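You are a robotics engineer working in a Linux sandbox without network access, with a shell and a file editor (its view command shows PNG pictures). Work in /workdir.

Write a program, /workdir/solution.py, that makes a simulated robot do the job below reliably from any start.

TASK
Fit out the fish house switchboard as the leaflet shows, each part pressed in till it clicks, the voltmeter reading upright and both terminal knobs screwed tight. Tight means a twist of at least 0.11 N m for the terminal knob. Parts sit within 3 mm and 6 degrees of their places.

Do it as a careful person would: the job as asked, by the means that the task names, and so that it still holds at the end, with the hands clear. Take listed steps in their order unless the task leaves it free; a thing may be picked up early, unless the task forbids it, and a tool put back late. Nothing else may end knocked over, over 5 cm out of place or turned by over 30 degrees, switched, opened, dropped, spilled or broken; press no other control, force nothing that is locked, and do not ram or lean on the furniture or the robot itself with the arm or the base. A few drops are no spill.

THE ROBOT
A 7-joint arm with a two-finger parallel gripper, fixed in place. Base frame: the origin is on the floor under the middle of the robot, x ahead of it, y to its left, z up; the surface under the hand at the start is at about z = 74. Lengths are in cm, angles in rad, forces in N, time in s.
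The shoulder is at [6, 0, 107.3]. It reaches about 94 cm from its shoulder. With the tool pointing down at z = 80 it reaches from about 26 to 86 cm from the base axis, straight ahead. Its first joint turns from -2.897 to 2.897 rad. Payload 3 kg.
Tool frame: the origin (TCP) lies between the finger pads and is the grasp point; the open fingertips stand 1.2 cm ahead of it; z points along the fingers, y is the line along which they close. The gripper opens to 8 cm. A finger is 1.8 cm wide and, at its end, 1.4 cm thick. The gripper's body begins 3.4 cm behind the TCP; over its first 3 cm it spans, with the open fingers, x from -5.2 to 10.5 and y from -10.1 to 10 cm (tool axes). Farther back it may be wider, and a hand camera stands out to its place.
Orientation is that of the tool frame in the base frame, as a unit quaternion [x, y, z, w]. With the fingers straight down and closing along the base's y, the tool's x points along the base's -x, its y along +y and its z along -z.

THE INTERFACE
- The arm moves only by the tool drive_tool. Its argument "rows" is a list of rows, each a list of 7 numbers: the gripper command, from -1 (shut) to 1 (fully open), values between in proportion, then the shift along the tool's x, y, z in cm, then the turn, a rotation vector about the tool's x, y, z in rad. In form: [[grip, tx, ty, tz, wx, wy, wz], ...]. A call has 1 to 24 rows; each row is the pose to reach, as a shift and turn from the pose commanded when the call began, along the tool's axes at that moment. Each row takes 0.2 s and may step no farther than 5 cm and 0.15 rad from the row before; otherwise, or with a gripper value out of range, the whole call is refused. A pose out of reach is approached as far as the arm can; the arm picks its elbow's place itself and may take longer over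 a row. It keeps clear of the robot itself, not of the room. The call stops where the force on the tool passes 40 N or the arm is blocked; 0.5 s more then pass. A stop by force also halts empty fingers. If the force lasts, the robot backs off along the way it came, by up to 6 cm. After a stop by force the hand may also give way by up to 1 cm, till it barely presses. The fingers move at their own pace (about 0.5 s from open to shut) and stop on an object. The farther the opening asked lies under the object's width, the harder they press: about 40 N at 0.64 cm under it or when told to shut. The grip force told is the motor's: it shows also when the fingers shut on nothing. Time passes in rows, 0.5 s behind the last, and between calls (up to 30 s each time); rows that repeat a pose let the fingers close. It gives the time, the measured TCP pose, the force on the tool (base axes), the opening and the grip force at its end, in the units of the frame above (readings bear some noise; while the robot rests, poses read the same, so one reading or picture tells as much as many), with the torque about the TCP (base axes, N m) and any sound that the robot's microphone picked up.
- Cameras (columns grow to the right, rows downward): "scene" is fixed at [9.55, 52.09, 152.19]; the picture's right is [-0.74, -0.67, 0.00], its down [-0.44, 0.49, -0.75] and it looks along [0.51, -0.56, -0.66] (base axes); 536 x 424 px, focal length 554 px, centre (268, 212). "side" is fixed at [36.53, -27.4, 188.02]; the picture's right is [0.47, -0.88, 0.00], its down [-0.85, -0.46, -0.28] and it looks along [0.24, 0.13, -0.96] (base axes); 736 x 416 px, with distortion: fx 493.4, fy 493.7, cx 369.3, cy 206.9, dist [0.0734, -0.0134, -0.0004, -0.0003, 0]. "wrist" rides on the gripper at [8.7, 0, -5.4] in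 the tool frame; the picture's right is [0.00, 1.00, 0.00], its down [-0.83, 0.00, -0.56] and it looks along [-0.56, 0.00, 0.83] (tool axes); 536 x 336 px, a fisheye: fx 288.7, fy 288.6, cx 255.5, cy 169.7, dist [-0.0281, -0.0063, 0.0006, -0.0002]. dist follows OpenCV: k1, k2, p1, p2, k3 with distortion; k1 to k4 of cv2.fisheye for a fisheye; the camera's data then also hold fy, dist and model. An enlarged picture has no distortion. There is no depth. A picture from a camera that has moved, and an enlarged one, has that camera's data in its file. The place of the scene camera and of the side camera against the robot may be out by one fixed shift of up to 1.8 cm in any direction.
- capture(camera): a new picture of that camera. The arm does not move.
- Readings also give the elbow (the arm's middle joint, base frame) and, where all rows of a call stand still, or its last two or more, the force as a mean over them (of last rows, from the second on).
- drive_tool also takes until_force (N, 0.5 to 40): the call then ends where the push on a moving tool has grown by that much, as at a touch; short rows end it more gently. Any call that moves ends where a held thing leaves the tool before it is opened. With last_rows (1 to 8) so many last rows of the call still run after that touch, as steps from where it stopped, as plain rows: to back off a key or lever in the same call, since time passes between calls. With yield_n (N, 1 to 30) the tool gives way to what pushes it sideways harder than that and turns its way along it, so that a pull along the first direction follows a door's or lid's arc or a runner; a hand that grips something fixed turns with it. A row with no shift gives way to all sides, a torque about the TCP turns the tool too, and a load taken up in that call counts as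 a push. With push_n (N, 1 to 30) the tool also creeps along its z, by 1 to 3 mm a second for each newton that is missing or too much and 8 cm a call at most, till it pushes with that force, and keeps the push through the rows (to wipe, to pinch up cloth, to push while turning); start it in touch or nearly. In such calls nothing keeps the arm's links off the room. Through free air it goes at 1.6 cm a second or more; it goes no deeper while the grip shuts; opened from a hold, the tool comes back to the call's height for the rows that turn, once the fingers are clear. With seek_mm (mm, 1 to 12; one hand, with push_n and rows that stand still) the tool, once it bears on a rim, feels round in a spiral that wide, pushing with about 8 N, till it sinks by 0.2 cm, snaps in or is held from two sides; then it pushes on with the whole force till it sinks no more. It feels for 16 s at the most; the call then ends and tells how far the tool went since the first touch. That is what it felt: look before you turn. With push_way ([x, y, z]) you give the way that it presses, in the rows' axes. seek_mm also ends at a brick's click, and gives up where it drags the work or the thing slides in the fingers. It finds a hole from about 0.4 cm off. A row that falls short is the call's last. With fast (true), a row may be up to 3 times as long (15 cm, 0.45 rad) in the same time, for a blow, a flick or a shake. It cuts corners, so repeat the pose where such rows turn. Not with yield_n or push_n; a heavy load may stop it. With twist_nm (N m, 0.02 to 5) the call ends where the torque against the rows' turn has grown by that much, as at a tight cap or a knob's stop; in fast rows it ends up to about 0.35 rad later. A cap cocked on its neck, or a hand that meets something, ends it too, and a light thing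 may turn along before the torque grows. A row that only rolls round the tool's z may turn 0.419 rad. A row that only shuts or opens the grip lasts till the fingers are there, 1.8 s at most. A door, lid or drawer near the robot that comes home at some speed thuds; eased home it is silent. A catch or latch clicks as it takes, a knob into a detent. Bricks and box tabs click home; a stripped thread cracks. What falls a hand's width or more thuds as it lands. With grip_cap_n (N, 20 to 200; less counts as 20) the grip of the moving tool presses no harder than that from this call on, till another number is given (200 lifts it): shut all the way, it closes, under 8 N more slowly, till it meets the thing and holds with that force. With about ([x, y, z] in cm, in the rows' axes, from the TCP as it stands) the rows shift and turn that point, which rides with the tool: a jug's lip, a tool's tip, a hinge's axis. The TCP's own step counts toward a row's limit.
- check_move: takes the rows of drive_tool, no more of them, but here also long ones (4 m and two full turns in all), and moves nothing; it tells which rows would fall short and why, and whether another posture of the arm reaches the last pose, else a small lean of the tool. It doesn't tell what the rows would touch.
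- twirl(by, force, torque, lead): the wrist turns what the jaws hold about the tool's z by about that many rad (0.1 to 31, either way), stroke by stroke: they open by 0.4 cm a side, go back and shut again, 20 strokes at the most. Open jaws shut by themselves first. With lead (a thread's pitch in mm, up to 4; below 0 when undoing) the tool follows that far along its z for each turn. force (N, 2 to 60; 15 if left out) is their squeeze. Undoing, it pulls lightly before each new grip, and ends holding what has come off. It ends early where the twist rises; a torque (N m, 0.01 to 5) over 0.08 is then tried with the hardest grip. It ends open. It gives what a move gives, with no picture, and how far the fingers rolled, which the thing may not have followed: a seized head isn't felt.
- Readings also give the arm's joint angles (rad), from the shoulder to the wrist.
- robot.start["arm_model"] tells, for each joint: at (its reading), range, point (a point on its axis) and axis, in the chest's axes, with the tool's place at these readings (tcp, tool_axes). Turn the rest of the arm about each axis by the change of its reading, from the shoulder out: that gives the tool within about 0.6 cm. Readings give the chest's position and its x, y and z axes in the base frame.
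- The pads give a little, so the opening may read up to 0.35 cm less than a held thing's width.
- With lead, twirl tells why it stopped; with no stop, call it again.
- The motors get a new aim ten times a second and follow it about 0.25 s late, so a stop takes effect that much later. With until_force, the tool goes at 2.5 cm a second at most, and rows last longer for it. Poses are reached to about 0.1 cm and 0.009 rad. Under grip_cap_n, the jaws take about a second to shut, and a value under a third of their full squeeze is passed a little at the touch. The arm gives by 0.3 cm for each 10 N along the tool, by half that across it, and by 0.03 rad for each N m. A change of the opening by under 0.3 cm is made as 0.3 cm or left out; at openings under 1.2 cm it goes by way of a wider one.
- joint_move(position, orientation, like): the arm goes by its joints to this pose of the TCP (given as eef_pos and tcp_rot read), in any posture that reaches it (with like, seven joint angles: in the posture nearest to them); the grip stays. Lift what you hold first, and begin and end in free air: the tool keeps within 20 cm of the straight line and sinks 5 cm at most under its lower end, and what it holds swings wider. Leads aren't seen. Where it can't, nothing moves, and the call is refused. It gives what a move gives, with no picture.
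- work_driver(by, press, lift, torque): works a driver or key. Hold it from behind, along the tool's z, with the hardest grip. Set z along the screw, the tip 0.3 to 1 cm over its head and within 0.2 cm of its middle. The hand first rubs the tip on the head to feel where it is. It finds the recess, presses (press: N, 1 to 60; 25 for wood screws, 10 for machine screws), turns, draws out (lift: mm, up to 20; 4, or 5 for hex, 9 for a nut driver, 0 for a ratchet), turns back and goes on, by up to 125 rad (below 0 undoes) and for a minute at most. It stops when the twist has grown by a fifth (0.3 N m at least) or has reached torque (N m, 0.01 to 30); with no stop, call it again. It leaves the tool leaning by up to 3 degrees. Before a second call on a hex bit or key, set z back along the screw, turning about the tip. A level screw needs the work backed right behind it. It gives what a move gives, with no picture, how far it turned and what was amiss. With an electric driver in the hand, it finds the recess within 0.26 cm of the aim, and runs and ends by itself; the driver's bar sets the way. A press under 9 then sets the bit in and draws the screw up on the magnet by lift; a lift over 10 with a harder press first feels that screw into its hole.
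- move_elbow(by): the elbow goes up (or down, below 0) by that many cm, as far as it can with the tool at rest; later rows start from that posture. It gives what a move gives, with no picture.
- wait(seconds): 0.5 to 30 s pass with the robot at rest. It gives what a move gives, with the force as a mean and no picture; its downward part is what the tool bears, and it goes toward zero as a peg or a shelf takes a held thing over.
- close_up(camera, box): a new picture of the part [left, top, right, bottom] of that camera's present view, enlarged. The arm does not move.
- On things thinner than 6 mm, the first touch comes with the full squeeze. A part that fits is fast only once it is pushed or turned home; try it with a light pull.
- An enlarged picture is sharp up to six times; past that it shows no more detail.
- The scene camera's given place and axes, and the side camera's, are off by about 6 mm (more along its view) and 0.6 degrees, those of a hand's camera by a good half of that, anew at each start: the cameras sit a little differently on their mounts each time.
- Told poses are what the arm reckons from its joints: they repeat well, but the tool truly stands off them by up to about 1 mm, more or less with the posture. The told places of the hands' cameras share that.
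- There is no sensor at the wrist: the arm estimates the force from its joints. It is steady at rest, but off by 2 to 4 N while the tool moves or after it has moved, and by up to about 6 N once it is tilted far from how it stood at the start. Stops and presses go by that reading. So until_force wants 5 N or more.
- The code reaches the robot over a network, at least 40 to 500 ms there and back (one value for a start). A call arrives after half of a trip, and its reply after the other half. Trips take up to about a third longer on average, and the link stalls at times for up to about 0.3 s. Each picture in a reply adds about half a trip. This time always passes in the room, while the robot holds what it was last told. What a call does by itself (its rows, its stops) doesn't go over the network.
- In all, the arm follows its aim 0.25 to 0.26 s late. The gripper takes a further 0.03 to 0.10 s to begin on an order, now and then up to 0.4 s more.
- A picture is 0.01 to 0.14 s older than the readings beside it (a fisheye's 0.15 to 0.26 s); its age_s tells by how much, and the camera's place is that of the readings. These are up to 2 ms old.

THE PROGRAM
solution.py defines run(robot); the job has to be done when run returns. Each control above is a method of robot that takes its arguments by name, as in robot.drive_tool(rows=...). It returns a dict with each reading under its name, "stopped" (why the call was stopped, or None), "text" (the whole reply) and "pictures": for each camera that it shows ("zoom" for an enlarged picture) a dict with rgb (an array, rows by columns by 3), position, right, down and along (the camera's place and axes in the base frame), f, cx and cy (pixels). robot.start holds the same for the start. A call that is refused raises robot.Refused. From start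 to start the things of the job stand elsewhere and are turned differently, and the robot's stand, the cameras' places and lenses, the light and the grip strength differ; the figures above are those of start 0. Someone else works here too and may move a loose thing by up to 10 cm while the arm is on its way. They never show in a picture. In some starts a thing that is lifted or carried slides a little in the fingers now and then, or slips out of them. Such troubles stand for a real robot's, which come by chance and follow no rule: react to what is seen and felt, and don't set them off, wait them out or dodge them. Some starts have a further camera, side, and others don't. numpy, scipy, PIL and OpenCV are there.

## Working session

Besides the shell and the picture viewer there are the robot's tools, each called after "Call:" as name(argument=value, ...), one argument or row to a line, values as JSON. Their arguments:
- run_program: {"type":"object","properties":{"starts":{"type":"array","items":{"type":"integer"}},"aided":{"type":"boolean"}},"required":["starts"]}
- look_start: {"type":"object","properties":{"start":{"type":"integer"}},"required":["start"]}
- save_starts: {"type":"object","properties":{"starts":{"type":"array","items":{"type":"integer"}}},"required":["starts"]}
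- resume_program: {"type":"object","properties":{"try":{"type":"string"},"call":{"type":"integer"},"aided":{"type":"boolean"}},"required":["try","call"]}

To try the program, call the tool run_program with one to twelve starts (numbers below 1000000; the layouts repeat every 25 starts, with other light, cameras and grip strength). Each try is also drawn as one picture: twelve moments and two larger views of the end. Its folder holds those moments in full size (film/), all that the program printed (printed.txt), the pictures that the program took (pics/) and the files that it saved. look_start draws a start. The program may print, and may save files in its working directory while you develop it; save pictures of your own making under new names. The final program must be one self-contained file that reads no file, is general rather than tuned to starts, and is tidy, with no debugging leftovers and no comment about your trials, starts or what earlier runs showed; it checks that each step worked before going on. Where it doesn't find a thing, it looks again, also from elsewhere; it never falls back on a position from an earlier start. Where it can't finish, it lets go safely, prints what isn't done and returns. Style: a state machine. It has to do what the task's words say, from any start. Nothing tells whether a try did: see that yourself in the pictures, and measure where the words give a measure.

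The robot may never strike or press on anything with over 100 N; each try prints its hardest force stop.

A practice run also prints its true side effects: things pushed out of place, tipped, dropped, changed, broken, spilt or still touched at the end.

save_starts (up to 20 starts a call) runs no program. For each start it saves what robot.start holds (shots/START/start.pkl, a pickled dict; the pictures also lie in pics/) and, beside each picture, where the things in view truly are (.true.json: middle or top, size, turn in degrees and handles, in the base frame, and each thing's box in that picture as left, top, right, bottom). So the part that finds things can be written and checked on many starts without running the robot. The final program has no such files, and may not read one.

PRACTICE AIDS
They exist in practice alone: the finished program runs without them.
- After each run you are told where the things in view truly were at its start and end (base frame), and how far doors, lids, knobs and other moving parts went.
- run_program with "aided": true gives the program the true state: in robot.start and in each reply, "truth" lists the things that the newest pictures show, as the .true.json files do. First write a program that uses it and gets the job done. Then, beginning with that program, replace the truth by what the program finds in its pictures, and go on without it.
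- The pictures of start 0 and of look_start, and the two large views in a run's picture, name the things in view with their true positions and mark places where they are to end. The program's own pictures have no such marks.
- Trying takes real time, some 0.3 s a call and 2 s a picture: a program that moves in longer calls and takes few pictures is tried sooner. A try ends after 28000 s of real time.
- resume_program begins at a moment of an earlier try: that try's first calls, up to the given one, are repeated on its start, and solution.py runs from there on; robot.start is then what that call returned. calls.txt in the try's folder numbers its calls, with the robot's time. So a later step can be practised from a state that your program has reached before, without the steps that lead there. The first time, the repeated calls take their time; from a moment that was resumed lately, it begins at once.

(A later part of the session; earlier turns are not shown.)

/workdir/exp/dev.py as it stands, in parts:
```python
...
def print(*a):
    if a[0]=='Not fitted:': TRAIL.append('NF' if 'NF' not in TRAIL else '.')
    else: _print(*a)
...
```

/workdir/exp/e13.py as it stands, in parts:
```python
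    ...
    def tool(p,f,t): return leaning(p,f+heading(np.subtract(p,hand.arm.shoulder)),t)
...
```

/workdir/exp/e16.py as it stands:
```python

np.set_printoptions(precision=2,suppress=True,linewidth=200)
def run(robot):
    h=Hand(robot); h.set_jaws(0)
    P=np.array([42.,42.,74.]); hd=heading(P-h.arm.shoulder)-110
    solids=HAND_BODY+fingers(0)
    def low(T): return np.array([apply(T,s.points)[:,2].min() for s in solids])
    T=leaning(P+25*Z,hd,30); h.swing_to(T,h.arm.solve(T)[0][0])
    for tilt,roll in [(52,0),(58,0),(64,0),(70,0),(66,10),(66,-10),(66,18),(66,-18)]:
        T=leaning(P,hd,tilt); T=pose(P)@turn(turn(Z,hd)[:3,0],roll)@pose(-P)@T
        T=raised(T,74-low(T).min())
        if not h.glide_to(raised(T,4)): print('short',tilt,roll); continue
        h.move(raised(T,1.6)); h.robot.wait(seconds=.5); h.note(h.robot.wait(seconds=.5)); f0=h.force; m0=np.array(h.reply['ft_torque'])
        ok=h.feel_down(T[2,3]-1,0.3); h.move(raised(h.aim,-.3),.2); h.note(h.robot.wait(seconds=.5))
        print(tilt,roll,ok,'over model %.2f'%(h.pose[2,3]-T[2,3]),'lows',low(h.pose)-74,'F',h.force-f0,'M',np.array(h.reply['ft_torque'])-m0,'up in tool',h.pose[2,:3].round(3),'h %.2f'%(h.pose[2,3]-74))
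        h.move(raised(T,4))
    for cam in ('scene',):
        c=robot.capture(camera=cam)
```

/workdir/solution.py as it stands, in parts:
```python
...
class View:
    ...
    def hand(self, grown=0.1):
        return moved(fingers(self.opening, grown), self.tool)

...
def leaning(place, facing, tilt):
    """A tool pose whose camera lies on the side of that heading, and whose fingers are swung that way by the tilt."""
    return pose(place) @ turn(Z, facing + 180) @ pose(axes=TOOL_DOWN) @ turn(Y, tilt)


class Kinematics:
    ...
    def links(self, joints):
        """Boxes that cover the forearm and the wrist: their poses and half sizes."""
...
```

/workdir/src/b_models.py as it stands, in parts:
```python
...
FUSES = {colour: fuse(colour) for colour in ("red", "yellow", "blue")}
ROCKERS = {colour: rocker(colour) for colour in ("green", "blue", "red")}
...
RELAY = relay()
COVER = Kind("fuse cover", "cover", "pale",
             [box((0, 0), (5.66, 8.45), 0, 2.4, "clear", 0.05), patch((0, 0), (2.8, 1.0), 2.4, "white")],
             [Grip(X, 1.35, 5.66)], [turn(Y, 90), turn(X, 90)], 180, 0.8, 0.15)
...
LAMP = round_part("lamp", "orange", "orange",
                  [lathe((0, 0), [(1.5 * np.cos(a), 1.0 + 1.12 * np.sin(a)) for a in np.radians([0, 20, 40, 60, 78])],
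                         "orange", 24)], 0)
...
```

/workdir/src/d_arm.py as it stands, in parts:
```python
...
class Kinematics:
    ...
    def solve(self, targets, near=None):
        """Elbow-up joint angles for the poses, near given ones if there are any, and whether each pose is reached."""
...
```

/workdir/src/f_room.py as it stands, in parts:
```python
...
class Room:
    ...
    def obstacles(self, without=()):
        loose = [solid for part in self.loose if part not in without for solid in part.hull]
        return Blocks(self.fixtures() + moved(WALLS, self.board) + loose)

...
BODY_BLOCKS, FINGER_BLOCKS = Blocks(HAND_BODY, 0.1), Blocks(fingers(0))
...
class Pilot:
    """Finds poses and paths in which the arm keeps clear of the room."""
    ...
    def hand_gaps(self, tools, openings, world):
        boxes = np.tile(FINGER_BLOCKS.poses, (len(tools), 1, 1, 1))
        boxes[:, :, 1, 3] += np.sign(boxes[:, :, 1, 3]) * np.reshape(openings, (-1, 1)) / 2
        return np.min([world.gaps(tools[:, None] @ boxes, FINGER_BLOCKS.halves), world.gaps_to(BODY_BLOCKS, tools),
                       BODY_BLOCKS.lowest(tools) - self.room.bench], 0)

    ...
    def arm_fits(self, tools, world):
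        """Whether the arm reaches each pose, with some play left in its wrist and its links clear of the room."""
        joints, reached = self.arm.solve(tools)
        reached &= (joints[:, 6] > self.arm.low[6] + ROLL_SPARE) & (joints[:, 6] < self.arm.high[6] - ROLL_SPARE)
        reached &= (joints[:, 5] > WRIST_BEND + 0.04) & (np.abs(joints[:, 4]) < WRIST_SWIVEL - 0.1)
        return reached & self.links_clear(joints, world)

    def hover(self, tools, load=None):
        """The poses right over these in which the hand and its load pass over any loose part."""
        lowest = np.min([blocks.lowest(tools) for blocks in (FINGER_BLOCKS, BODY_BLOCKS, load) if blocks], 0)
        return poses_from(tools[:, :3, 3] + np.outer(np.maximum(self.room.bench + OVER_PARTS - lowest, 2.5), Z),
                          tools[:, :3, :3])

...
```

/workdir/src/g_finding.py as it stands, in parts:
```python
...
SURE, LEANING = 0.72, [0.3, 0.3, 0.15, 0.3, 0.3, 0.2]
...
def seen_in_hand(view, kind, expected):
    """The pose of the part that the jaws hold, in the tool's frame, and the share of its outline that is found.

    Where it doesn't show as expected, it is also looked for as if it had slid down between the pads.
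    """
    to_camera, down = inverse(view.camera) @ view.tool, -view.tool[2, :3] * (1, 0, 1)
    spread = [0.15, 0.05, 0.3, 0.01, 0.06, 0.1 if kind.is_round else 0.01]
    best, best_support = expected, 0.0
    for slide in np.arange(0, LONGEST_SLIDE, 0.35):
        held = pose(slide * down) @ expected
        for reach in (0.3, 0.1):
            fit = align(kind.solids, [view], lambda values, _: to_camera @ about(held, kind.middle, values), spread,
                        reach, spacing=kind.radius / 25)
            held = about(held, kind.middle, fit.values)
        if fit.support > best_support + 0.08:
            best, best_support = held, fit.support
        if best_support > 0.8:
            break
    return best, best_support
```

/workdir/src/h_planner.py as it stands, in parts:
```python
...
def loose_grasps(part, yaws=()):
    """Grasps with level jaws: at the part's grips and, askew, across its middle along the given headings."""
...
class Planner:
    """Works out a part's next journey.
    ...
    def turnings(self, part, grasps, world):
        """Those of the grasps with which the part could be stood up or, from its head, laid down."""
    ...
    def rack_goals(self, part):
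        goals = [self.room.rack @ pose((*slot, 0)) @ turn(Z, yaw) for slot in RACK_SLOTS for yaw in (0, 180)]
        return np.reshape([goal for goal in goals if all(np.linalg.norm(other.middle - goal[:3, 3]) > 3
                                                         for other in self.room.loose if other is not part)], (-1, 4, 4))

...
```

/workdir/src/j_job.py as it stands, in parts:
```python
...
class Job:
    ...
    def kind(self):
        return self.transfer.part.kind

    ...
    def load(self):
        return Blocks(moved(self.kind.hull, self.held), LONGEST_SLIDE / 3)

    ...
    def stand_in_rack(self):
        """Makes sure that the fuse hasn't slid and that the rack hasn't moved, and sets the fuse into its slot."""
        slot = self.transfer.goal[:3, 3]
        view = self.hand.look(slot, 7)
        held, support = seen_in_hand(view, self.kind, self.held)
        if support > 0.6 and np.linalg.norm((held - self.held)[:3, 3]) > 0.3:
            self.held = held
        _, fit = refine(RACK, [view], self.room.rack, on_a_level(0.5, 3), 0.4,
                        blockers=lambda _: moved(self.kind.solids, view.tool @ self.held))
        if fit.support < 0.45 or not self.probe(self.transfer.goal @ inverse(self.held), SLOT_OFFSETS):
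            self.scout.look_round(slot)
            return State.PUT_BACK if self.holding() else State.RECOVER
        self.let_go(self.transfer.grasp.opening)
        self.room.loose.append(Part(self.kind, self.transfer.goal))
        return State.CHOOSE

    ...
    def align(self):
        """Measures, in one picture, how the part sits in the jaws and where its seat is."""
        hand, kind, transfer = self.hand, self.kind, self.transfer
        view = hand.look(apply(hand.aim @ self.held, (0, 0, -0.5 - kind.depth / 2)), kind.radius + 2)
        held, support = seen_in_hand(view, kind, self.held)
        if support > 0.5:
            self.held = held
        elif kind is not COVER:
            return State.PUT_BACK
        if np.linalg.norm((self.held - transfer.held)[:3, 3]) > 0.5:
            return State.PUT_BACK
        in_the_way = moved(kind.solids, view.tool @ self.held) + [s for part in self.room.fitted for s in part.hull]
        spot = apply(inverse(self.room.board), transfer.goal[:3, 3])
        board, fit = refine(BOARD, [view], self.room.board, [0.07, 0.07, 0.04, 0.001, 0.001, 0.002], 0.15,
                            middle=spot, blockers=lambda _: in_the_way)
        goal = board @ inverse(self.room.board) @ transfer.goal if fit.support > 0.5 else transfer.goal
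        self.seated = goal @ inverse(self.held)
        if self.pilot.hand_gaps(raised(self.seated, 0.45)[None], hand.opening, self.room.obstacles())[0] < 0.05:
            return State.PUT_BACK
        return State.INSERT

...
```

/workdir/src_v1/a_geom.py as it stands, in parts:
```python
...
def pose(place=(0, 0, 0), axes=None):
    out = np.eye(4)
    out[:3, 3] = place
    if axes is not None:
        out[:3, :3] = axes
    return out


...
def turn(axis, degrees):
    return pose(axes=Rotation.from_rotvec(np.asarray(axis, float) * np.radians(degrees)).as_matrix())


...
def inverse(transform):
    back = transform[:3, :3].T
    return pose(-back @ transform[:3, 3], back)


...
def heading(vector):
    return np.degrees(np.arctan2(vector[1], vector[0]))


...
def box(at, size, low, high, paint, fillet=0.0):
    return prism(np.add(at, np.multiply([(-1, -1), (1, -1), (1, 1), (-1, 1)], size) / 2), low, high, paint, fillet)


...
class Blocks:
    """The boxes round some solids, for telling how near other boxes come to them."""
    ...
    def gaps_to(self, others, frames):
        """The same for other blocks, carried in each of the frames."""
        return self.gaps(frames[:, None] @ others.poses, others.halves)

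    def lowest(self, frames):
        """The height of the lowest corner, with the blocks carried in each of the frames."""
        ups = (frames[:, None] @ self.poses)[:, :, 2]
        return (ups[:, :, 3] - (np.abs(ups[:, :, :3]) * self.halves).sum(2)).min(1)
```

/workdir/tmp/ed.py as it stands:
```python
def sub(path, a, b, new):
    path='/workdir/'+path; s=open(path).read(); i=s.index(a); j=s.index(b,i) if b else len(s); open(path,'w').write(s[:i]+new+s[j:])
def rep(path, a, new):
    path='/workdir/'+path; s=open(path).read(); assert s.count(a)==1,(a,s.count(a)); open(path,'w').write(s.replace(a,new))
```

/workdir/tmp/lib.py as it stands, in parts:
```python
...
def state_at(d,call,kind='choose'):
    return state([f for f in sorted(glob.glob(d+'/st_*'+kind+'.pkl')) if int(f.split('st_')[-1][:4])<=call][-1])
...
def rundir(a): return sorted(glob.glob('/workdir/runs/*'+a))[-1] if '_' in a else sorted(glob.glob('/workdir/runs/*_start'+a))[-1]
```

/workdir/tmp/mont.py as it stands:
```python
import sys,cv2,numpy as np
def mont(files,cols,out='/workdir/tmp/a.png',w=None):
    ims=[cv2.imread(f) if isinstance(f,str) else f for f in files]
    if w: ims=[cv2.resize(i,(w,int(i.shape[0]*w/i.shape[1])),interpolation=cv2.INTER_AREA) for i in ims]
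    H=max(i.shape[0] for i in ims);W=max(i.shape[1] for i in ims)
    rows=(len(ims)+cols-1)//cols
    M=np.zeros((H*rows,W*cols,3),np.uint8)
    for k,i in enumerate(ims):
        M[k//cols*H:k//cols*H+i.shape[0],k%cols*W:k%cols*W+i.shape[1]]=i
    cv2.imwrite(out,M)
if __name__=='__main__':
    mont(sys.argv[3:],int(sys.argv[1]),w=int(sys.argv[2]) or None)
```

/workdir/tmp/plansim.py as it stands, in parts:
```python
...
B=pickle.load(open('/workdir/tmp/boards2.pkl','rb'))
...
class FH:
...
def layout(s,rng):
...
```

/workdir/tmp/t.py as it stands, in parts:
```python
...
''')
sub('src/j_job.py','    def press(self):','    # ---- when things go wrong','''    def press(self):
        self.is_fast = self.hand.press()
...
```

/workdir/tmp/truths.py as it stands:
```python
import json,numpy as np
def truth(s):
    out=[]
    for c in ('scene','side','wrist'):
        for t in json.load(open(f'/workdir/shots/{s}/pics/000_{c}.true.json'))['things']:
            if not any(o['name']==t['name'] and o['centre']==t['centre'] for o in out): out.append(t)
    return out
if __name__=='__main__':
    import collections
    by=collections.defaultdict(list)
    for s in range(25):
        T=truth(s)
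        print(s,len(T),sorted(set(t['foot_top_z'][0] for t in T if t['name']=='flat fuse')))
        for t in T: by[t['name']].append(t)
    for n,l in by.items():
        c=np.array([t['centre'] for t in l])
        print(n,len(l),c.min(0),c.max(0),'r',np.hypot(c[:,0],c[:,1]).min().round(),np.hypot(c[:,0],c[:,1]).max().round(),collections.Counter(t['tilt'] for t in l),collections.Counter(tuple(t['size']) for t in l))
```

```bash
cd /workdir/tmp && cat > e.py <<'E'
from ed import sub, rep
rep('src/j_job.py','''        elif kind is not COVER:
''','''        elif kind.family not in ("fuse", "cover"):
''')
rep('src/j_job.py','fit.support < 0.45 or not self.probe','fit.support < 0.35 or not self.probe')
rep('src/g_finding.py','''        if fit.support > best_support + 0.08:
            best, best_support = held, fit.support
        if best_support > 0.8:
            break
''','''        if not slide or fit.support > max(best_support + 0.15, SURE):
            best, best_support = held, fit.support
        if best_support > 0.8:
            break
''')
E
python e.py; cat plansim.py; grep -h ">>" ../runs/029_*/log.txt | sed 's/\[[^]]*\]//g' | awk '{k=$(NF-4)" "$(NF-2); f=($0~/fuse /&&$0!~/cover/)?"fuse":"other"; a[f" "k]++} END{for(k in a) print k,a[k]}' | sort | tr '\n' ';'
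```

```text
from lib import *
B=pickle.load(open('/workdir/tmp/boards2.pkl','rb'))
ST=Counter()
class FH:
    def __init__(s,st): s.arm=Kinematics(st); s.aim=leaning((45,0,100),180,10); s.joints=s.arm.solve(s.aim)[0][0]; s.opening=8; s.asked=0
def layout(s,rng):
    b=B[s].copy(); room=Room(b,None,b@pose((27,-9,-2.4))); fu=[FUSES[c] for c in FUSE_COLOURS]; ro=list(ROCKERS.values())
    for t in truth(s):
        n=t['name']; k={'flat fuse':lambda:fu.pop(0),'rocker switch':lambda:ro.pop(0),'fuse cover':lambda:COVER,'cube relay':lambda:RELAY,'voltmeter':lambda:VOLTMETER,'usb charger':lambda:CHARGER,'power outlet':lambda:OUTLET,'dome lamp':lambda:LAMP}[n]()
        r=k.rests[t['tilt']>20]; yaw=t['yaw'] if t['tilt']<20 else t['yaw']+(-90 if n=='flat fuse' else 180)-heading(r[:3,2])
        room.loose.append(Part(k,pose((*t['centre'][:2],74))@turn(Z,yaw)@r))
    for p in room.loose:
        BB=Blocks(moved(BOARD,b)+moved(RACK,room.rack))
        while BB.gaps_to(Blocks(p.kind.hull),p.pose[None])[0]<2.0:
            q=apply(inverse(b),p.middle); q2=q-(27,-9,0)
            if abs(q2[0])<9 and abs(q2[1])<6.5: d=unit(q2*(1/6.4**2,1/3.6**2,0))
            else: d=X*np.sign(q[0]) if abs(q[0])-15>abs(q[1])-9.5 else Y*np.sign(q[1])
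            p.pose=pose(0.3*b[:3,:3]@d)@p.pose
    for y in range(16,28):
        room.leaflet=b@pose((-2,y,-4.2)); L=Blocks(moved(LEAFLET+EASEL,room.leaflet))
        if min(L.gaps_to(Blocks(p.kind.hull),p.pose[None])[0] for p in room.loose)>1.5: break
    need=[k for k,_ in STEPS]
    for p in room.loose: need.remove(p.kind)
    for k in need:
        while True:
            P=pose(room.on_bench(rng.uniform(0,42),rng.uniform(-30,20)))@turn(Z,rng.uniform(0,360))@k.rests[k.family in('fuse','relay','rocker') or k is LAMP]
            if room.obstacles().gaps_to(Blocks(k.hull),P[None])[0]>1.5 and np.linalg.norm(P[:2,3]-(6,0))<86: break
        room.loose.append(Part(k,P))
    return room
def why(pi,T,world,load):
    h=pi.hand; W=pi.ways_to(T); print('from',h.aim[:3,3],h.joints,'to',T[:3,3],h.arm.solve(T),len(W),'load',load is not None)
    for st in W[:30:4]:
        q=pi.arm.sweep([a for _,a in st]); t=pi.arm.forward(q)[0]
        print(len(st),st[0][0][2,3].round(),'low',min(b.lowest(t).min() for b in (FINGER_BLOCKS,BODY_BLOCKS,load) if b).round(1),'gap',pi.hand_gaps(t,h.opening,world).min().round(1),pi.links_clear(q,world).all(),pi.keeps_near_line(st))
def sim(s,room,verbose=False):
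    h=FH(pickle.load(open(f'/workdir/shots/{s%25}/start.pkl','rb'))); pi=Pilot(h,room); pl=Planner(pi); log=[]; t0=time.process_time(); tmax=0
    def go(T,world,load=None):
        p=pi.route(T,world,load)
        if p is None: log.append("NOROUTE"); pickle.dump((h.aim,h.joints,T,h.opening),open(f"nr{s}.pkl","wb")); why(pi,T,world,load)
        else: ST[(len(p),int(p[0][0][2,3]>h.aim[2,3]),int(p[-1][0][2,3]>T[2,3]))]+=1
        h.aim=T; h.joints=h.arm.solve(T)[0][0]
    for k,(kind,seat) in enumerate(STEPS):
        seat=room.board@seat; w=''
        for n in range(9):
            t1=time.process_time(); parts=[p for p in room.loose if p.kind is kind]
            plans=[t for t in (pl.plan(p,seat) for p in parts) if t]; c=''
            if plans: t=min(plans,key=lambda t:t.to_follow*20+t.cost)
            else: t=pl.clearing(parts,seat); c='C'
            tmax=max(tmax,time.process_time()-t1)
            if not t: log.append(f'FAIL {kind.name} {[(apply(inverse(room.board),p.middle)[:2].round(),round(np.linalg.norm(p.middle[:2]-(6,0)))) for p in parts]}'); room.loose.remove(parts[0]); break
            tilt=angle_between(t.grasp.tool[:3,2],-Z); w+=c+t.onto[:2]+('%d'%round(tilt) if tilt>1 else '')+('~' if t.grasp.width is None else '')+'.'
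            h.opening=t.grasp.opening; go(pi.hover(t.grasp.tool[None])[0],room.obstacles()); h.aim=t.grasp.tool
            room.loose.remove(t.part); load=Blocks(moved(t.part.kind.hull,t.held)); T=t.goal@inverse(t.held); h.opening=t.grasp.width or t.grasp.opening-1.3
            go(raised(T,t.part.kind.entry+1.5) if t.onto!='bench' else pi.hover(T[None],load)[0],room.obstacles(),load); h.aim=pi.hover(raised(T,3)[None])[0]
            (room.fitted if t.onto=='board' else room.loose).append(Part(t.part.kind,t.goal))
            if t.onto=='board': break
        else: log.append('LOOP')
        log.append(w)
    print(s,'n=%d cpu %.0f max %.1f'%(sum(w.count('.') for w in log if 'FAIL' not in w),time.process_time()-t0,tmax),' '.join(log),flush=True)
if __name__=='__main__':
    for s in map(int,sys.argv[1:]): sim(s,layout(s,np.random.default_rng(s)))
    print(ST)
fuse bench -12 1;fuse bench 0 22;fuse bench 15 4;fuse bench 22 15;fuse bench 30 1;fuse bench 8 17;fuse board -0 28;fuse board 0 33;fuse rack -24 43;fuse rack 52 31;other bench -12 7;other bench -24 34;other bench 0 21;other bench 15 1;other bench 22 6;other bench 44 3;other bench 48 5;other bench 52 17;other bench 8 19;other board -0 31;other board 0 59;
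```

```bash
cd /workdir/tmp && export OMP_NUM_THREADS=1; (timeout 560 python plansim.py $(seq 0 12) > p0.txt 2>&1 &) ; timeout 560 python plansim.py $(seq 13 24) > p1.txt 2>&1; sleep 20; cat p0.txt p1.txt | cut -c1-420 | grep -v "^[0-9] [0-9.]* low" | awk '{ if ($0 ~ /FAIL|NOROUTE|LOOP|Error/) print; else print $1,$2,$3,$4,$5,$6 }'; cat p0.txt p1.txt | grep -o "ra[0-9]*\|be[0-9]\+" | sort | uniq -c | tr '\n' ' '
```

```text
0 n=53 cpu 34 max 0.9 be.ra50.bo. be8.ra50.bo. be.ra50.bo. be~.ra50.bo. be.ra50.bo. be8~.ra50.bo. bo. bo. bo. bo. bo. bo. be30.be24.bo. LOOP be8.be8.be8.be8.be8.be8.be8.be8.be8. LOOP be8.be8.be8.be8.be8.be8.be8.be8.be8. be8~.be50.bo. be15.be24.bo. be24.bo.
1 n=57 cpu 38 max 1.1 be.ra50.bo. be~.ra50.bo. be15~.ra50.bo. be~.ra50.bo. be24.ra50.bo. be24.ra50.bo. be22.bo. bo. be12.bo. be15.bo. bo. bo. be~.be24.bo. LOOP be8.be8.be8.be8.be8.be8.be8.be8.be8. LOOP be8.be8.be8.be8.be8.be8.be8.be8.be8. be12~.be50.bo. be8~.be24.bo. be8~.be50.bo.
2 n=57 cpu 39 max 1.7 be8.ra50.bo. be.ra50.bo. be8~.ra50.bo. be12~.ra50.bo. be~.ra50.bo. be~.ra50.bo. be12.bo. be12.bo. bo. be22.bo. bo. bo. be44~.be47.bo. LOOP be.be.be.be.be.be.be.be.be. LOOP be.be.be.be.be.be.be.be.be. be15~.be24.bo. be.be50.bo. be8~.be24.bo.
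3 n=57 cpu 49 max 1.6 be12.ra50.bo. ra50.bo. be.ra50.bo. be8.ra50.bo. be12.ra50.bo. be8.ra50.bo. bo. be22.bo. be12.bo. be12.bo. be8.bo. bo. be8~.be24.bo. LOOP be.be.be.be.be.be.be.be.be. LOOP be.be.be.be.be.be.be.be.be. be50.be12.bo. be.be50.bo. be8~.be24.bo.
4 n=52 cpu 32 max 0.9 be22~.ra50.bo. be8~.ra50.bo. ra50.bo. be15.ra50.bo. be12~.ra50.bo. ra50.bo. bo. bo. bo. bo. be8.bo. bo. be8.be47.bo. LOOP be22.be22.be22.be22.be22.be22.be22.be22.be22. LOOP be22.be22.be22.be22.be22.be22.be22.be22.be22. be.be47.bo. be8.be24.bo. be24.bo.
from [61.72 7.25 86.5 ] [
from [ 65.61 -26.47 75.46] [-0.62
5 n=50 cpu 33 max 1.0 ra50.be15.ra50.bo. be.ra50.bo. NOROUTE NOROUTE ra50.bo. FAIL red fuse [(array([ 23., -11.]), 46)]  be15~.ra50.bo. FAIL blue fuse [(array([ 27., -11.]), 46)] be8~.ra50. bo. bo. be15.bo. bo. bo. be44.bo. be.be24.bo. LOOP be.be.be.be.be.be.be.be.be. LOOP be.be.be.be.be.be.be.be.be. be50.bo. be.be50.bo. be24.bo.
6 n=57 cpu 36 max 1.2 be15~.ra50.bo. be8~.ra50.bo. be.ra50.bo. be8.ra50.bo. be12.ra50.bo. be8.ra50.bo. bo. be12.bo. be12.bo. be22.bo. bo. bo. be24.bo. LOOP be.be.be.be.be.be.be.be.be. LOOP be.be.be.be.be.be.be.be.be. be8~.be50.be8.bo. be.be24.bo. be.be24.bo.
7 n=57 cpu 38 max 1.0 be15.ra50.bo. be.ra50.bo. be12.ra50.bo. be8.ra50.bo. be8.ra50.bo. be.ra50.bo. be12.bo. be24.bo. bo. bo. be12.bo. bo. be47.be8.bo. LOOP be.be.be.be.be.be.be.be.be. LOOP be.be.be.be.be.be.be.be.be. be50.bo. be50.be12.bo. be8~.be24.be22.bo.
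8 n=54 cpu 31 max 1.0 be15.ra50.bo. be8~.ra50.bo. ra50.bo. ra50.bo. be24.ra50.bo. be30.ra50.bo. bo. bo. be8.bo. be12.bo. bo. bo. be8~.be24.bo. LOOP be.be.be.be.be.be.be.be.be. LOOP be.be.be.be.be.be.be.be.be. be.be50.bo. be50.bo. be22.be24.be15.bo.
9 n=55 cpu 30 max 0.9 be.ra50.bo. be15.ra50.bo. be12~.ra50.bo. be.ra50.bo. be.ra50.bo. be~.ra50.bo. be12.bo. bo. bo. bo. bo. be8.bo. be47.bo. LOOP be.be.be.be.be.be.be.be.be. LOOP be.be.be.be.be.be.be.be.be. be24.bo. be50.be8.bo. be8.be50.be8.bo.
10 n=56 cpu 35 max 1.5 be.ra50.bo. be8.ra50.bo. be.ra50.bo. be12~.ra50.bo. be30~.ra50.bo. be~.ra50.bo. bo. bo. bo. be47.bo. bo. be12.bo. be8.be24.be8.bo. LOOP be.be.be.be.be.be.be.be.be. LOOP be.be.be.be.be.be.be.be.be. be24.bo. be.be24.bo. be.be24.bo.
11 n=91 cpu 66 max 1.6 LOOP be12.be.be.be.be.be.be.be.be. LOOP be8~.be.be.be.be.be.be.be.be. LOOP be15.be.be.be.be.be.be.be.be. LOOP be.be.be.be.be.be.be.be.be. LOOP be.be.be.be.be.be.be.be.be. LOOP be.be.be.be.be.be.be.be.be. bo. be15.bo. bo. be30~.bo. bo. bo. be24.bo. LOOP be8.be.be.be.be.be.be.be.be. LOOP be.be.be.be.be.be.be.be.be. be.be24.bo. be8.be24.bo. be24.be8.bo.
13 n=56 cpu 36 max 1.2 be.ra50.bo. ra50.bo. ra50.bo. be.ra50.bo. be12.ra50.bo. be~.ra50.bo. be44.bo. bo. be12.bo. bo. bo. be8.bo. be.be47.bo. LOOP be.be.be.be.be.be.be.be.be. LOOP be.be.be.be.be.be.be.be.be. be8.be24.be22.bo. be50.be8.bo. be~.be24.bo.
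14 n=52 cpu 33 max 0.9 be~.ra50.bo. ra50.bo. be15.ra50.bo. be8.ra50.bo. be~.ra50.bo. be.ra50.bo. bo. bo. bo. bo. bo. be24.bo. be~.be47.bo. LOOP be.be.be.be.be.be.be.be.be. LOOP be.be.be.be.be.be.be.be.be. be50.bo. be30.be24.bo. be50.bo.
15 n=55 cpu 38 max 1.0 ra50.bo. be8.ra50.bo. be8.ra50.bo. be.ra50.bo. be12~.ra50.bo. be.ra50.bo. bo. bo. bo. bo. be24.bo. be8.bo. be30~.be47.bo. LOOP be.be.be.be.be.be.be.be.be. LOOP be.be.be.be.be.be.be.be.be. be.be24.bo. be.be50.bo. be24~.be24.bo.
16 n=90 cpu 70 max 0.9 LOOP be8.be8.be8.be8.be8.be8.be8.be8.be8. LOOP be24~.be.be.be.be.be.be.be.be. LOOP be.be.be.be.be.be.be.be.be. LOOP be12.be12.be12.be12.be12.be12.be12.be12.be12. LOOP be.be.be.be.be.be.be.be.be. LOOP be.be.be.be.be.be.be.be.be. bo. bo. bo. bo. be12.bo. bo. be8~.be24.bo. LOOP be.be.be.be.be.be.be.be.be. LOOP be.be.be.be.be.be.be.be.be. be44~.be24.bo. be.be50.bo. be24.bo.
17 n=56 cpu 36 max 1.2 ra50.bo. be.ra50.bo. be.ra50.bo. be.ra50.bo. be22.ra50.bo. be~.ra50.bo. be24.bo. be8.bo. be8.bo. bo. be22.bo. bo. be47.bo. LOOP be~.be.be.be.be.be.be.be.be. LOOP be.be.be.be.be.be.be.be.be. be50.bo. be15.be24.be8.bo. be.be50.bo.
18 n=53 cpu 36 max 1.3 be15.ra50.bo. be~.ra50.bo. ra50.bo. be.ra50.bo. be8~.ra50.bo. be.ra50.bo. bo. bo. be8.bo. bo. bo. bo. be.be24.bo. LOOP be12.be12.be12.be12.be12.be12.be12.be12.be12. LOOP be12.be12.be12.be12.be12.be12.be12.be12.be12. be24.be22.bo. be50.bo. be24.be47.bo.
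19 n=56 cpu 36 max 1.0 ra50.bo. be15.ra50.bo. be22.ra50.bo. be8~.ra50.bo. be12.ra50.bo. be.ra50.bo. bo. be12.bo. bo. be22.bo. be30.bo. be22.bo. be47.bo. LOOP be.be.be.be.be.be.be.be.be. LOOP be.be.be.be.be.be.be.be.be. be.be24.bo. be.be24.bo. be30.be24.bo.
20 n=50 cpu 51 max 3.7 be8.ra50.bo. be.ra50.bo. ra50.bo. be~.ra50.bo. be8.ra50.bo. FAIL blue fuse [(array([-0., 14.]), 81)]  bo. be12.bo. bo. bo. bo. bo. be22~.be24.bo. LOOP be12.be.be.be.be.be.be.be.be. LOOP be.be.be.be.be.be.be.be.be. be.be50.bo. be24.bo. be24.be50.bo.
21 n=57 cpu 34 max 0.9 be8.ra50.bo. be.ra50.bo. be.ra50.bo. be8~.ra50.bo. be.ra50.bo. be.ra50.bo. be22.bo. bo. be12.bo. be22.bo. bo. bo. be47.bo. LOOP be.be.be.be.be.be.be.be.be. LOOP be.be.be.be.be.be.be.be.be. be.be50.bo. be8~.be50.be8.bo. be30~.be50.bo.
22 n=56 cpu 34 max 0.9 ra50.bo. be.ra50.bo. be.ra50.bo. be.ra50.bo. be.ra50.bo. be12.ra50.bo. be22.bo. be8.bo. bo. be30.bo. bo. bo. be15~.be44.bo. LOOP be.be.be.be.be.be.be.be.be. LOOP be.be.be.be.be.be.be.be.be. be30~.be24.bo. be24.bo. be8.be47.be8.bo.
23 n=58 cpu 40 max 1.1 be~.ra50.bo. be.ra50.bo. be.ra50.bo. be~.ra50.bo. be12.ra50.bo. be15.ra50.bo. be44.bo. be22.bo. be12.bo. be8.bo. bo. be24.bo. be22.be24.bo. LOOP be8.be8.be8.be8.be8.be8.be8.be8.be8. LOOP be8.be8.be8.be8.be8.be8.be8.be8.be8. be.be24.bo. be.be24.bo. be50.bo.
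24 n=55 cpu 35 max 1.2 be.ra50.bo. ra50.bo. be8.ra50.bo. be8~.ra50.bo. ra50.bo. be8.ra50.bo. bo. bo. be12.bo. be8.bo. bo. bo. be30~.be47.bo. LOOP be.be.be.be.be.be.be.be.be. LOOP be.be.be.be.be.be.be.be.be. be.be50.be12.bo. be.be50.bo. be.be24.bo.
Counter({(2, 1, 1): 775, (2, 0,
     65 be12      21 be15      38 be22      62 be24      12 be30       6 be44      15 be47      31 be50     132 be8       7 ra     131 ra50 
```

```bash
cd /workdir/tmp && cat > t1.py <<'E'
from plansim import *
def info(s,kind):
    room=layout(s,np.random.default_rng(s)); h=FH(pickle.load(open(f'/workdir/shots/{s%25}/start.pkl','rb'))); pi=Pilot(h,room); pl=Planner(pi)
    p=[p for p in room.loose if p.kind is kind][0]; room.loose[:]=[p]; w=room.obstacles([p]); G=loose_grasps(p)
    print(s,kind.name,p.middle,'rack',room.rack[:3,3])
    for t in pl.turnings(p,G,w):
        g=t.grasp; T=t.goal@inverse(t.held); print('  tilt %.0f'%np.degrees(np.arcsin(g.tool[2,0])),'w',g.width,'pick low %.2f itself %.2f'%(BODY_BLOCKS.lowest(g.tool[None])[0]-74,Blocks(p.solids).gaps_to(BODY_BLOCKS,g.tool[None])[0]),'place tilt %.0f low %.2f'%(np.degrees(np.arcsin(T[2,0])),BODY_BLOCKS.lowest(T[None])[0]-74),t.goal[:3,3])
info(0,RELAY); info(0,FUSES['red']); info(11,FUSES['red']); info(16,FUSES['red']); info(5,FUSES['red']);info(0,ROCKERS['red']);info(0,LAMP)
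E
OMP_NUM_THREADS=1 python t1.py
```

```text
0 relay [46.9  8.7 75.4] rack [ 54.34 -38.14  75.8 ]
  tilt 53 w 2.8 pick low 0.08 itself 2.38 place tilt -37 low 0.75 [54.34 12.86 75.1 ]
0 red fuse [78.1  -4.2  74.24] rack [ 54.34 -38.14  75.8 ]
  tilt 50 w 1.88 pick low 0.25 itself 3.00 place tilt -39 low 0.16 [ 56.14 -33.94  75.8 ]
  tilt 53 w 1.88 pick low -0.12 itself 3.00 place tilt -36 low 0.75 [ 56.14 -33.94  75.8 ]
11 red fuse [ 77.4  -35.1   74.24] rack [ 55.17 -27.62  75.8 ]
  tilt 53 w 1.88 pick low -0.12 itself 3.00 place tilt -36 low 0.75 [ 56.97 -31.82  75.8 ]
16 red fuse [43.9  -3.1  74.24] rack [ 53.36 -29.33  75.8 ]
  tilt 53 w 1.88 pick low -0.12 itself 3.00 place tilt -36 low 0.75 [ 55.16 -33.53  75.8 ]
5 red fuse [42.8   8.5  74.24] rack [53.12 -9.2  75.8 ]
  tilt 50 w 1.88 pick low 0.25 itself 3.00 place tilt -39 low 0.16 [51.32 -5.   75.8 ]
  tilt 53 w 1.88 pick low -0.12 itself 3.00 place tilt -36 low 0.75 [51.32 -5.   75.8 ]
0 red rocker [ 49.4 -26.7  75.2] rack [ 54.34 -38.14  75.8 ]
  tilt 47 w 3.47 pick low 0.83 itself 2.44 place tilt -36 low 0.29 [ 46.34 -23.14  75.98]
  tilt 50 w 3.47 pick low 0.45 itself 2.44 place tilt -33 low 0.85 [ 46.34 -23.14  75.98]
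  tilt 53 w 3.47 pick low 0.08 itself 2.44 place tilt -30 low 1.41 [ 46.34 -27.14  75.98]
  tilt -24 w 3.47 pick low 1.52 itself 2.40 place tilt 59 low 0.33 [ 42.34 -31.14  75.98]
0 lamp [87.9  25.1  75.74] rack [ 54.34 -38.14  75.8 ]
  tilt 44 w 3.6 pick low 1.48 itself 1.27 place tilt -37 low 0.63 [74.34 20.86 76.6 ]
  tilt 47 w 3.6 pick low 1.11 itself 1.29 place tilt -34 low 1.19 [74.34 20.86 76.6 ]
  tilt 50 w 3.6 pick low 0.75 itself 1.31 place tilt -31 low 1.75 [74.34 20.86 76.6 ]
  tilt 53 w 3.6 pick low 0.38 itself 1.34 place tilt -28 low 2.32 [74.34 20.86 76.6 ]
  tilt -24 w 3.6 pick low 1.85 itself 1.32 place tilt 57 low 1.13 [74.34 12.86 76.6 ]
```

```bash
cd /workdir/tmp && cat ../src/d_arm.py; cat > t1.py <<'E'
from plansim import *
def info(s,kind):
    room=layout(s,np.random.default_rng(s)); h=FH(pickle.load(open(f'/workdir/shots/{s%25}/start.pkl','rb'))); pi=Pilot(h,room); pl=Planner(pi)
    p=[p for p in room.loose if p.kind is kind][0]; room.loose[:]=[p]; w=room.obstacles([p]); G=loose_grasps(p)
    print(s,kind.name,p.middle,'rack',room.rack[:3,3],h.arm.low,h.arm.high)
    for g in G:
        tilt=round(np.degrees(np.arcsin(g.tool[2,0])))
        T=pose(0.6*Z)@pl.rack_goals(p)@inverse(p.pose)@g.tool
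        if tilt not in (50,53) or g.width<1 or T[0,2,2]>-0.6: continue
        q,ok=h.arm.solve(T); q2,ok2=h.arm.solve(pi.hover(T)); print(tilt,'gaps',pi.hand_gaps(T,g.opening,w)); print(ok*1,pi.arm_fits(T,w)*1,pi.arm_fits(pi.hover(T),w)*1); print(q[:2],q2[:2])
info(11,FUSES['red']);info(16,FUSES['red'])
E
OMP_NUM_THREADS=1 python t1.py
```

```text
# ---------------------------------------------------------------- the arm's kinematics

TOOL_DOWN = np.diag([-1.0, 1.0, -1.0])

# The elbow and the wrist stay bent by this much (rad), since the arm may flip over where they are straight.
ELBOW_BEND, WRIST_BEND, WRIST_SWIVEL = 0.5, 0.22, 2.0
ARM_LENGTH, WRIST_BEHIND, WRIST_ASIDE = 72.2, 20.7, 8.8
LEVERS = np.array([75, 75, 40, 55, 22, 25, 12])


def twist_of(axes):
    """The heading (rad) that tool axes have once their lean from straight down is taken out."""
    along = axes[:, :, 2]
    lean = unit(np.cross(-Z, along)) * np.arccos(np.clip(-along[:, 2], -1, 1))[:, None]
    level = Rotation.from_rotvec(-lean).as_matrix() @ axes
    return np.arctan2(-level[:, 1, 0], -level[:, 0, 0])


def leaning(place, facing, tilt):
    """A tool pose whose camera lies on the side of that heading, and whose fingers are swung that way by the tilt."""
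    return pose(place) @ turn(Z, facing + 180) @ pose(axes=TOOL_DOWN) @ turn(Y, tilt)


class Kinematics:
    """Forward and inverse kinematics for many poses at once."""

    def __init__(self, start):
        model = start["arm_model"]
        chest = pose(start["chest position"], np.transpose(start["chest axes"]))
        self.at = np.array(model["at"])
        self.low, self.high = np.transpose(model["range"])
        self.points = apply(chest, model["point"])
        self.axes = unit(np.array(model["axis"]) @ chest[:3, :3].T)
        self.tool = chest @ pose(model["tcp"], np.transpose(model["tool_axes"]))
        self.shoulder = self.points[0]
        self.skew = np.array([np.cross(np.eye(3), axis) for axis in self.axes])

    def forward(self, joints):
        """Tool poses, and each joint's point and axis."""
        count = len(joints)
        turned, shift = np.tile(np.eye(3), (count, 1, 1)), np.zeros((count, 3))
        points, axes = np.zeros((2, count, 7, 3))
        for j, skew in enumerate(self.skew):
            points[:, j], axes[:, j] = turned @ self.points[j] + shift, turned @ self.axes[j]
            angle = (joints[:, j] - self.at[j])[:, None, None]
            turned = turned @ (np.eye(3) + np.sin(angle) * skew + (1 - np.cos(angle)) * (skew @ skew))
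            shift = points[:, j] - turned @ self.points[j]
        return poses_from(shift, turned) @ self.tool, points, axes

    def bearing(self, places):
        offset = np.asarray(places).reshape(-1, 3) - self.shoulder
        return np.arctan2(offset[:, 1], offset[:, 0])

    def roll_for(self, targets):
        """The last joint's angle that goes with each pose's heading, within that joint's range."""
        middle = (self.low[6] + self.high[6]) / 2
        roll = self.bearing(targets[:, :3, 3]) - twist_of(targets[:, :3, :3])
        return (roll - middle + np.pi) % (2 * np.pi) - np.pi + middle

    def within_span(self, targets):
        """A quick test of whether the arm is long enough for each pose."""
        back = ((self.shoulder - targets[:, :3, 3])[:, None] @ targets[:, :3, :3])[:, 0]
        return np.hypot(np.hypot(back[:, 0], back[:, 1]) - WRIST_ASIDE, back[:, 2] + WRIST_BEHIND) < ARM_LENGTH

    def solve(self, targets, near=None):
        """Elbow-up joint angles for the poses, near given ones if there are any, and whether each pose is reached."""
        targets = np.asarray(targets).reshape(-1, 4, 4)
        if near is None:
            near = np.tile([0, 0.4, 0, 1.6, 0, 1.1, 0], (len(targets), 1))
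            near[:, 0], near[:, 6] = self.bearing(targets[:, :3, 3]), self.roll_for(targets)
        low, high = self.low + 0.1, self.high - 0.1
        low[3], low[4], high[4], low[5] = ELBOW_BEND, -WRIST_SWIVEL, WRIST_SWIVEL, WRIST_BEND
        joints = np.clip(np.broadcast_to(near, (len(targets), 7)), low, high)
        for step in range(45):
            tools, points, axes = self.forward(joints)
            miss = np.c_[(targets[:, :3, 3] - tools[:, :3, 3]) / 30,
                         Rotation.from_matrix(targets[:, :3, :3] @ tools[:, :3, :3].transpose(0, 2, 1)).as_rotvec()]
            jacobian = np.concatenate([np.cross(axes, tools[:, None, :3, 3] - points) / 30, axes], 2)
            free = np.where((joints <= low) | (joints >= high), 0.05, 1.0)[:, :, None]
            ease = np.zeros_like(joints)
            ease[:, 2] = -0.3 * joints[:, 2] * (step < 35)
            wanted = miss - (ease[:, :, None] * jacobian).sum(1)
            normal = jacobian.transpose(0, 2, 1) @ (free * jacobian) + (2e-2 if step < 15 else 1e-3) * np.eye(6)
            change = ((free * jacobian) @ np.linalg.solve(normal, wanted[:, :, None]))[:, :, 0] + ease
            joints = np.clip(joints + change * np.minimum(1, 0.3 / np.abs(change).max(1, initial=1e-9))[:, None],
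                             low, high)
        reached = (np.linalg.norm(miss[:, :3], axis=1) < 0.12 / 30) & (np.linalg.norm(miss[:, 3:], axis=1) < 0.01)
        return joints, reached & (np.abs(joints[:, 2]) < 0.3)

    @staticmethod
    def sweep(stops):
        """Closely spaced joint angles on the way from each set of joint angles to the next."""
        return np.vstack([np.linspace(a, b, 3 + int(np.linalg.norm((b - a) * LEVERS) / 2.5))
                          for a, b in zip(stops, stops[1:])])

    def links(self, joints):
        """Boxes that cover the forearm and the wrist: their poses and half sizes."""
        _, points, axes = self.forward(joints)
        elbow, wrist, across = points[:, 3], points[:, 5], axes[:, 5]
        level = unit(np.cross(across, Z + 1e-3 * X))
        forearm = unit(elbow - wrist)
        beside = unit(np.cross(forearm, across))
        poses = [poses_from(wrist, np.stack([across, level, np.cross(across, level)], 2)),
                 poses_from((elbow + wrist) / 2, np.stack([np.cross(beside, forearm), beside, forearm], 2))]
        return np.stack(poses, 1), np.array([(12.0, 5.2, 5.4), (9.0, 6.5, 17.0)])


11 red fuse [ 77.4  -35.1   74.24] rack [ 55.17 -27.62  75.8 ] [-2.86 -1.73 -2.86  0.1  -2.86 -0.58 -3.65] [2.86 1.73 2.86 3.04 2.86 3.12 2.08]
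50 gaps [0.4 0.4 0.4 0.4 0.4 0.4 0.4 0.4 0.4 0.4 0.4 0.4]
[1 0 1 0 1 1 1 0 1 0 1 1] [0 0 0 0 0 0 0 0 0 0 0 0] [0 0 0 0 0 1 0 0 0 0 0 1]
[[-0.37  0.79 -0.    1.67 -0.24  1.34 -3.38]
 [-0.45  0.48 -0.01  2.28  2.    0.38 -2.64]] [[-0.37  0.7  -0.    1.69 -0.23  1.4  -3.39]
 [-0.21  0.37 -0.23  2.35  2.    0.39 -2.44]]
53 gaps [0.44 0.44 0.44 0.44 0.44 0.44 0.44 0.44 0.44 0.44 0.44 0.44]
[1 0 1 0 1 1 1 0 1 1 1 1] [0 0 0 0 0 1 0 0 0 0 0 1] [0 0 0 0 0 1 0 0 0 1 0 1]
[[-0.38  0.76 -0.    1.72 -0.23  1.27 -3.38]
 [-0.27  0.49 -0.17  2.28  2.    0.38 -2.49]] [[-0.38  0.68 -0.    1.74 -0.22  1.32 -3.4 ]
 [-0.15  0.39 -0.28  2.34  2.    0.37 -2.36]]
16 red fuse [43.9  -3.1  74.24] rack [ 53.36 -29.33  75.8 ] [-2.86 -1.73 -2.86  0.1  -2.86 -0.58 -3.65] [2.86 1.73 2.86 3.04 2.86 3.12 2.08]
50 gaps [0.4 0.4 0.4 0.4 0.4 0.4 0.4 0.4 0.4 0.4 0.4 0.4]
[1 0 1 0 1 1 1 0 1 0 1 1] [0 0 0 0 0 0 0 0 0 0 0 0] [0 0 0 0 0 1 0 0 0 0 0 1]
[[-0.41  0.76 -0.    1.72 -0.26  1.31 -3.4 ]
 [-0.55  0.47  0.03  2.3   2.    0.39 -2.66]] [[-0.4   0.68 -0.    1.74 -0.25  1.37 -3.41]
 [-0.34  0.35 -0.15  2.37  2.    0.4  -2.48]]
53 gaps [0.44 0.44 0.44 0.44 0.44 0.44 0.44 0.44 0.44 0.44 0.44 0.44]
[1 0 1 1 1 1 1 0 1 1 1 1] [0 0 0 0 0 1 0 0 0 0 0 1] [0 0 0 1 0 1 0 0 0 1 0 1]
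[[-0.41  0.73 -0.    1.77 -0.25  1.24 -3.4 ]
 [-0.36  0.47 -0.13  2.3   2.    0.39 -2.53]] [[-0.41  0.65 -0.    1.79 -0.25  1.3  -3.41]
 [-0.33  0.37 -0.15  2.36  2.    0.35 -2.41]]
```

```bash
cd /workdir/tmp && cat > t1.py <<'E'
from plansim import *
import lib
room=layout(0,np.random.default_rng(0)); h=FH(pickle.load(open(f'/workdir/shots/0/start.pkl','rb'))); pi=Pilot(h,room); pl=Planner(pi)
p=[p for p in room.loose if p.kind is FUSES['red']][0]; room.loose[:]=[]
w=Blocks([box((500,500),(1,1),0,1,'any')])
G=[g for g in loose_grasps(p) if round(np.degrees(np.arcsin(g.tool[2,0])))==50 and g.width>1]
print([(s,(B[s]@pose((27,-9,0)))[:2,3].round(),round(heading(B[s][:3,0]))) for s in range(25)])
for spare in (0.3,0.15):
  lib.ROLL_SPARE=spare
  for hd in (-90,-135,-45):
    print('spare',spare,'heading',hd)
    for y in range(20,-61,-8):
        row=''
        for x in range(28,76,3):
            room.rack=pose((x,y,75.8))@turn(Z,hd); n=0
            for g in G:
                T=pose(0.6*Z)@pl.rack_goals(p)@inverse(p.pose)@g.tool
                if T[0,2,0]<0: n+=(pi.arm_fits(T,w)&pi.arm_fits(pi.hover(T),w)).sum()
            row+='%x'%n
        print('%4d'%y,row)
E
OMP_NUM_THREADS=1 python t1.py
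```

```text
[(0, array([ 54., -38.]), -90), (1, array([ 57., -19.]), -90), (2, array([ 61., -10.]), -90), (3, array([ 55., -13.]), -90), (4, array([ 36., -42.]), -135), (5, array([53., -9.]), -90), (6, array([ 56., -20.]), -90), (7, array([ 56., -30.]), -90), (8, array([ 55., -17.]), -90), (9, array([ 55., -40.]), -90), (10, array([ 55., -40.]), -90), (11, array([ 55., -28.]), -90), (12, array([ 55., -30.]), -90), (13, array([ 59., -11.]), -90), (14, array([ 56., -13.]), -90), (15, array([59., -5.]), -90), (16, array([ 53., -29.]), -90), (17, array([ 56., -38.]), -90), (18, array([ 57., -29.]), -90), (19, array([61.,  0.]), -90), (20, array([61., -3.]), -90), (21, array([ 55., -19.]), -90), (22, array([ 56., -19.]), -90), (23, array([ 33., -52.]), -135), (24, array([ 57., -14.]), -90)]
spare 0.3 heading -90
  20 6666666666666310
  12 6666666666666530
   4 6666666666666630
  -4 6666666666666630
 -12 6666666666666530
 -20 2222222222222110
 -28 3211000000112210
 -36 6654444444456654
 -44 6666666666666666
 -52 6666666666666665
 -60 6666666666665431
spare 0.3 heading -135
  20 5666666666666664
  12 5666666666666665
   4 5666666666666665
  -4 6666666666666653
 -12 6666666666666642
 -20 6666666666666420
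 -28 6666666666663100
 -36 6666666666320000
 -44 4666666632000000
 -52 2244532000000000
 -60 2000000000000010
spare 0.3 heading -45
  20 6666666442201344
  12 6666442200022456
   4 6544220012244666
  -4 1132333445666666
 -12 2245666666666666
 -20 5666666666666666
 -28 6666666666666666
 -36 6666666666666666
 -44 6666666666666644
 -52 6666666666644220
 -60 6666655442220000
spare 0.15 heading -90
  20 6666666666666310
  12 6666666666666530
   4 6666666666666630
  -4 6666666666666630
 -12 6666666666666530
 -20 5666666666666310
 -28 4546666665555310
 -36 6655666666556654
 -44 6666666666666666
 -52 6666666666666665
 -60 6666666666665431
spare 0.15 heading -135
  20 5666666666666664
  12 5666666666666665
   4 5666666666666665
  -4 6666666666666653
 -12 6666666666666642
 -20 6666666666666421
 -28 6666666666663100
 -36 6666666666320000
 -44 6666666632000000
 -52 6666532000000000
 -60 5320000000000010
spare 0.15 heading -45
  20 6666666666666654
  12 6666666666564656
   4 6666666656464666
  -4 1133444555666666
 -12 2245666666666666
 -20 5666666666666666
 -28 6666666666666666
 -36 6666666666666666
 -44 6666666666666644
 -52 6666666666644220
 -60 6666655462320000
```

```bash
cd /workdir && sed -i 's/for tilt,roll in \[.*\]:/for tilt,roll in [(-30,0),(-36,0),(-42,0),(-50,0),(-60,0),(-50,12),(-50,-12)]:/; s/T=leaning(P+25\*Z,hd,30)/T=leaning(P+25*Z,hd,-20)/; s/h.feel_down(T\[2,3\]-1,0.3)/h.feel_down(T[2,3]-1.6,0.3)/; s/heading(P-h.arm.shoulder)-110/heading(P-h.arm.shoulder)-70/; s/h.pose\[2,:3\].round(3)/"%.3f %.3f %.3f"%tuple(h.pose[2,:3])/' exp/e16.py && cat src/*.py exp/e16.py > solution.py; cat > tmp/t1.py <<'E'
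from lib import *
j=state_at(rundir('029_start0'),100); arm=j.hand.arm
P=np.array([42.,42.,78.])
for side in (-70,70):
  hd=heading(P-arm.shoulder)+side
  q,ok=arm.solve(np.array([leaning(P,hd,t) for t in (-20,-40,-60)])); print(side,ok,q, [ (L[0,2,3]-np.abs(L[0,2,:3])@arm.links(q)[1][0]).round(1) for L in arm.links(q)[0]])
E
cd tmp; python t1.py
```

```text
-70 [ True  True  True] [[ 0.8   0.58  0.    2.05  0.5   0.71 -2.39]
 [ 0.7   0.69  0.    1.88  0.69  1.08 -2.57]
 [ 0.61  0.86  0.    1.67  0.8   1.44 -2.64]] [np.float64(91.6), np.float64(89.4), np.float64(85.2)]
70 [False False False] [[ 1.55  0.7  -0.61  2.07  0.13  0.65  1.98]
 [ 1.9   1.04 -0.92  1.91  0.25  0.93  1.98]
 [ 2.02  1.38 -1.07  1.72  0.29  1.22  1.98]] [np.float64(89.7), np.float64(84.6), np.float64(78.5)]
```

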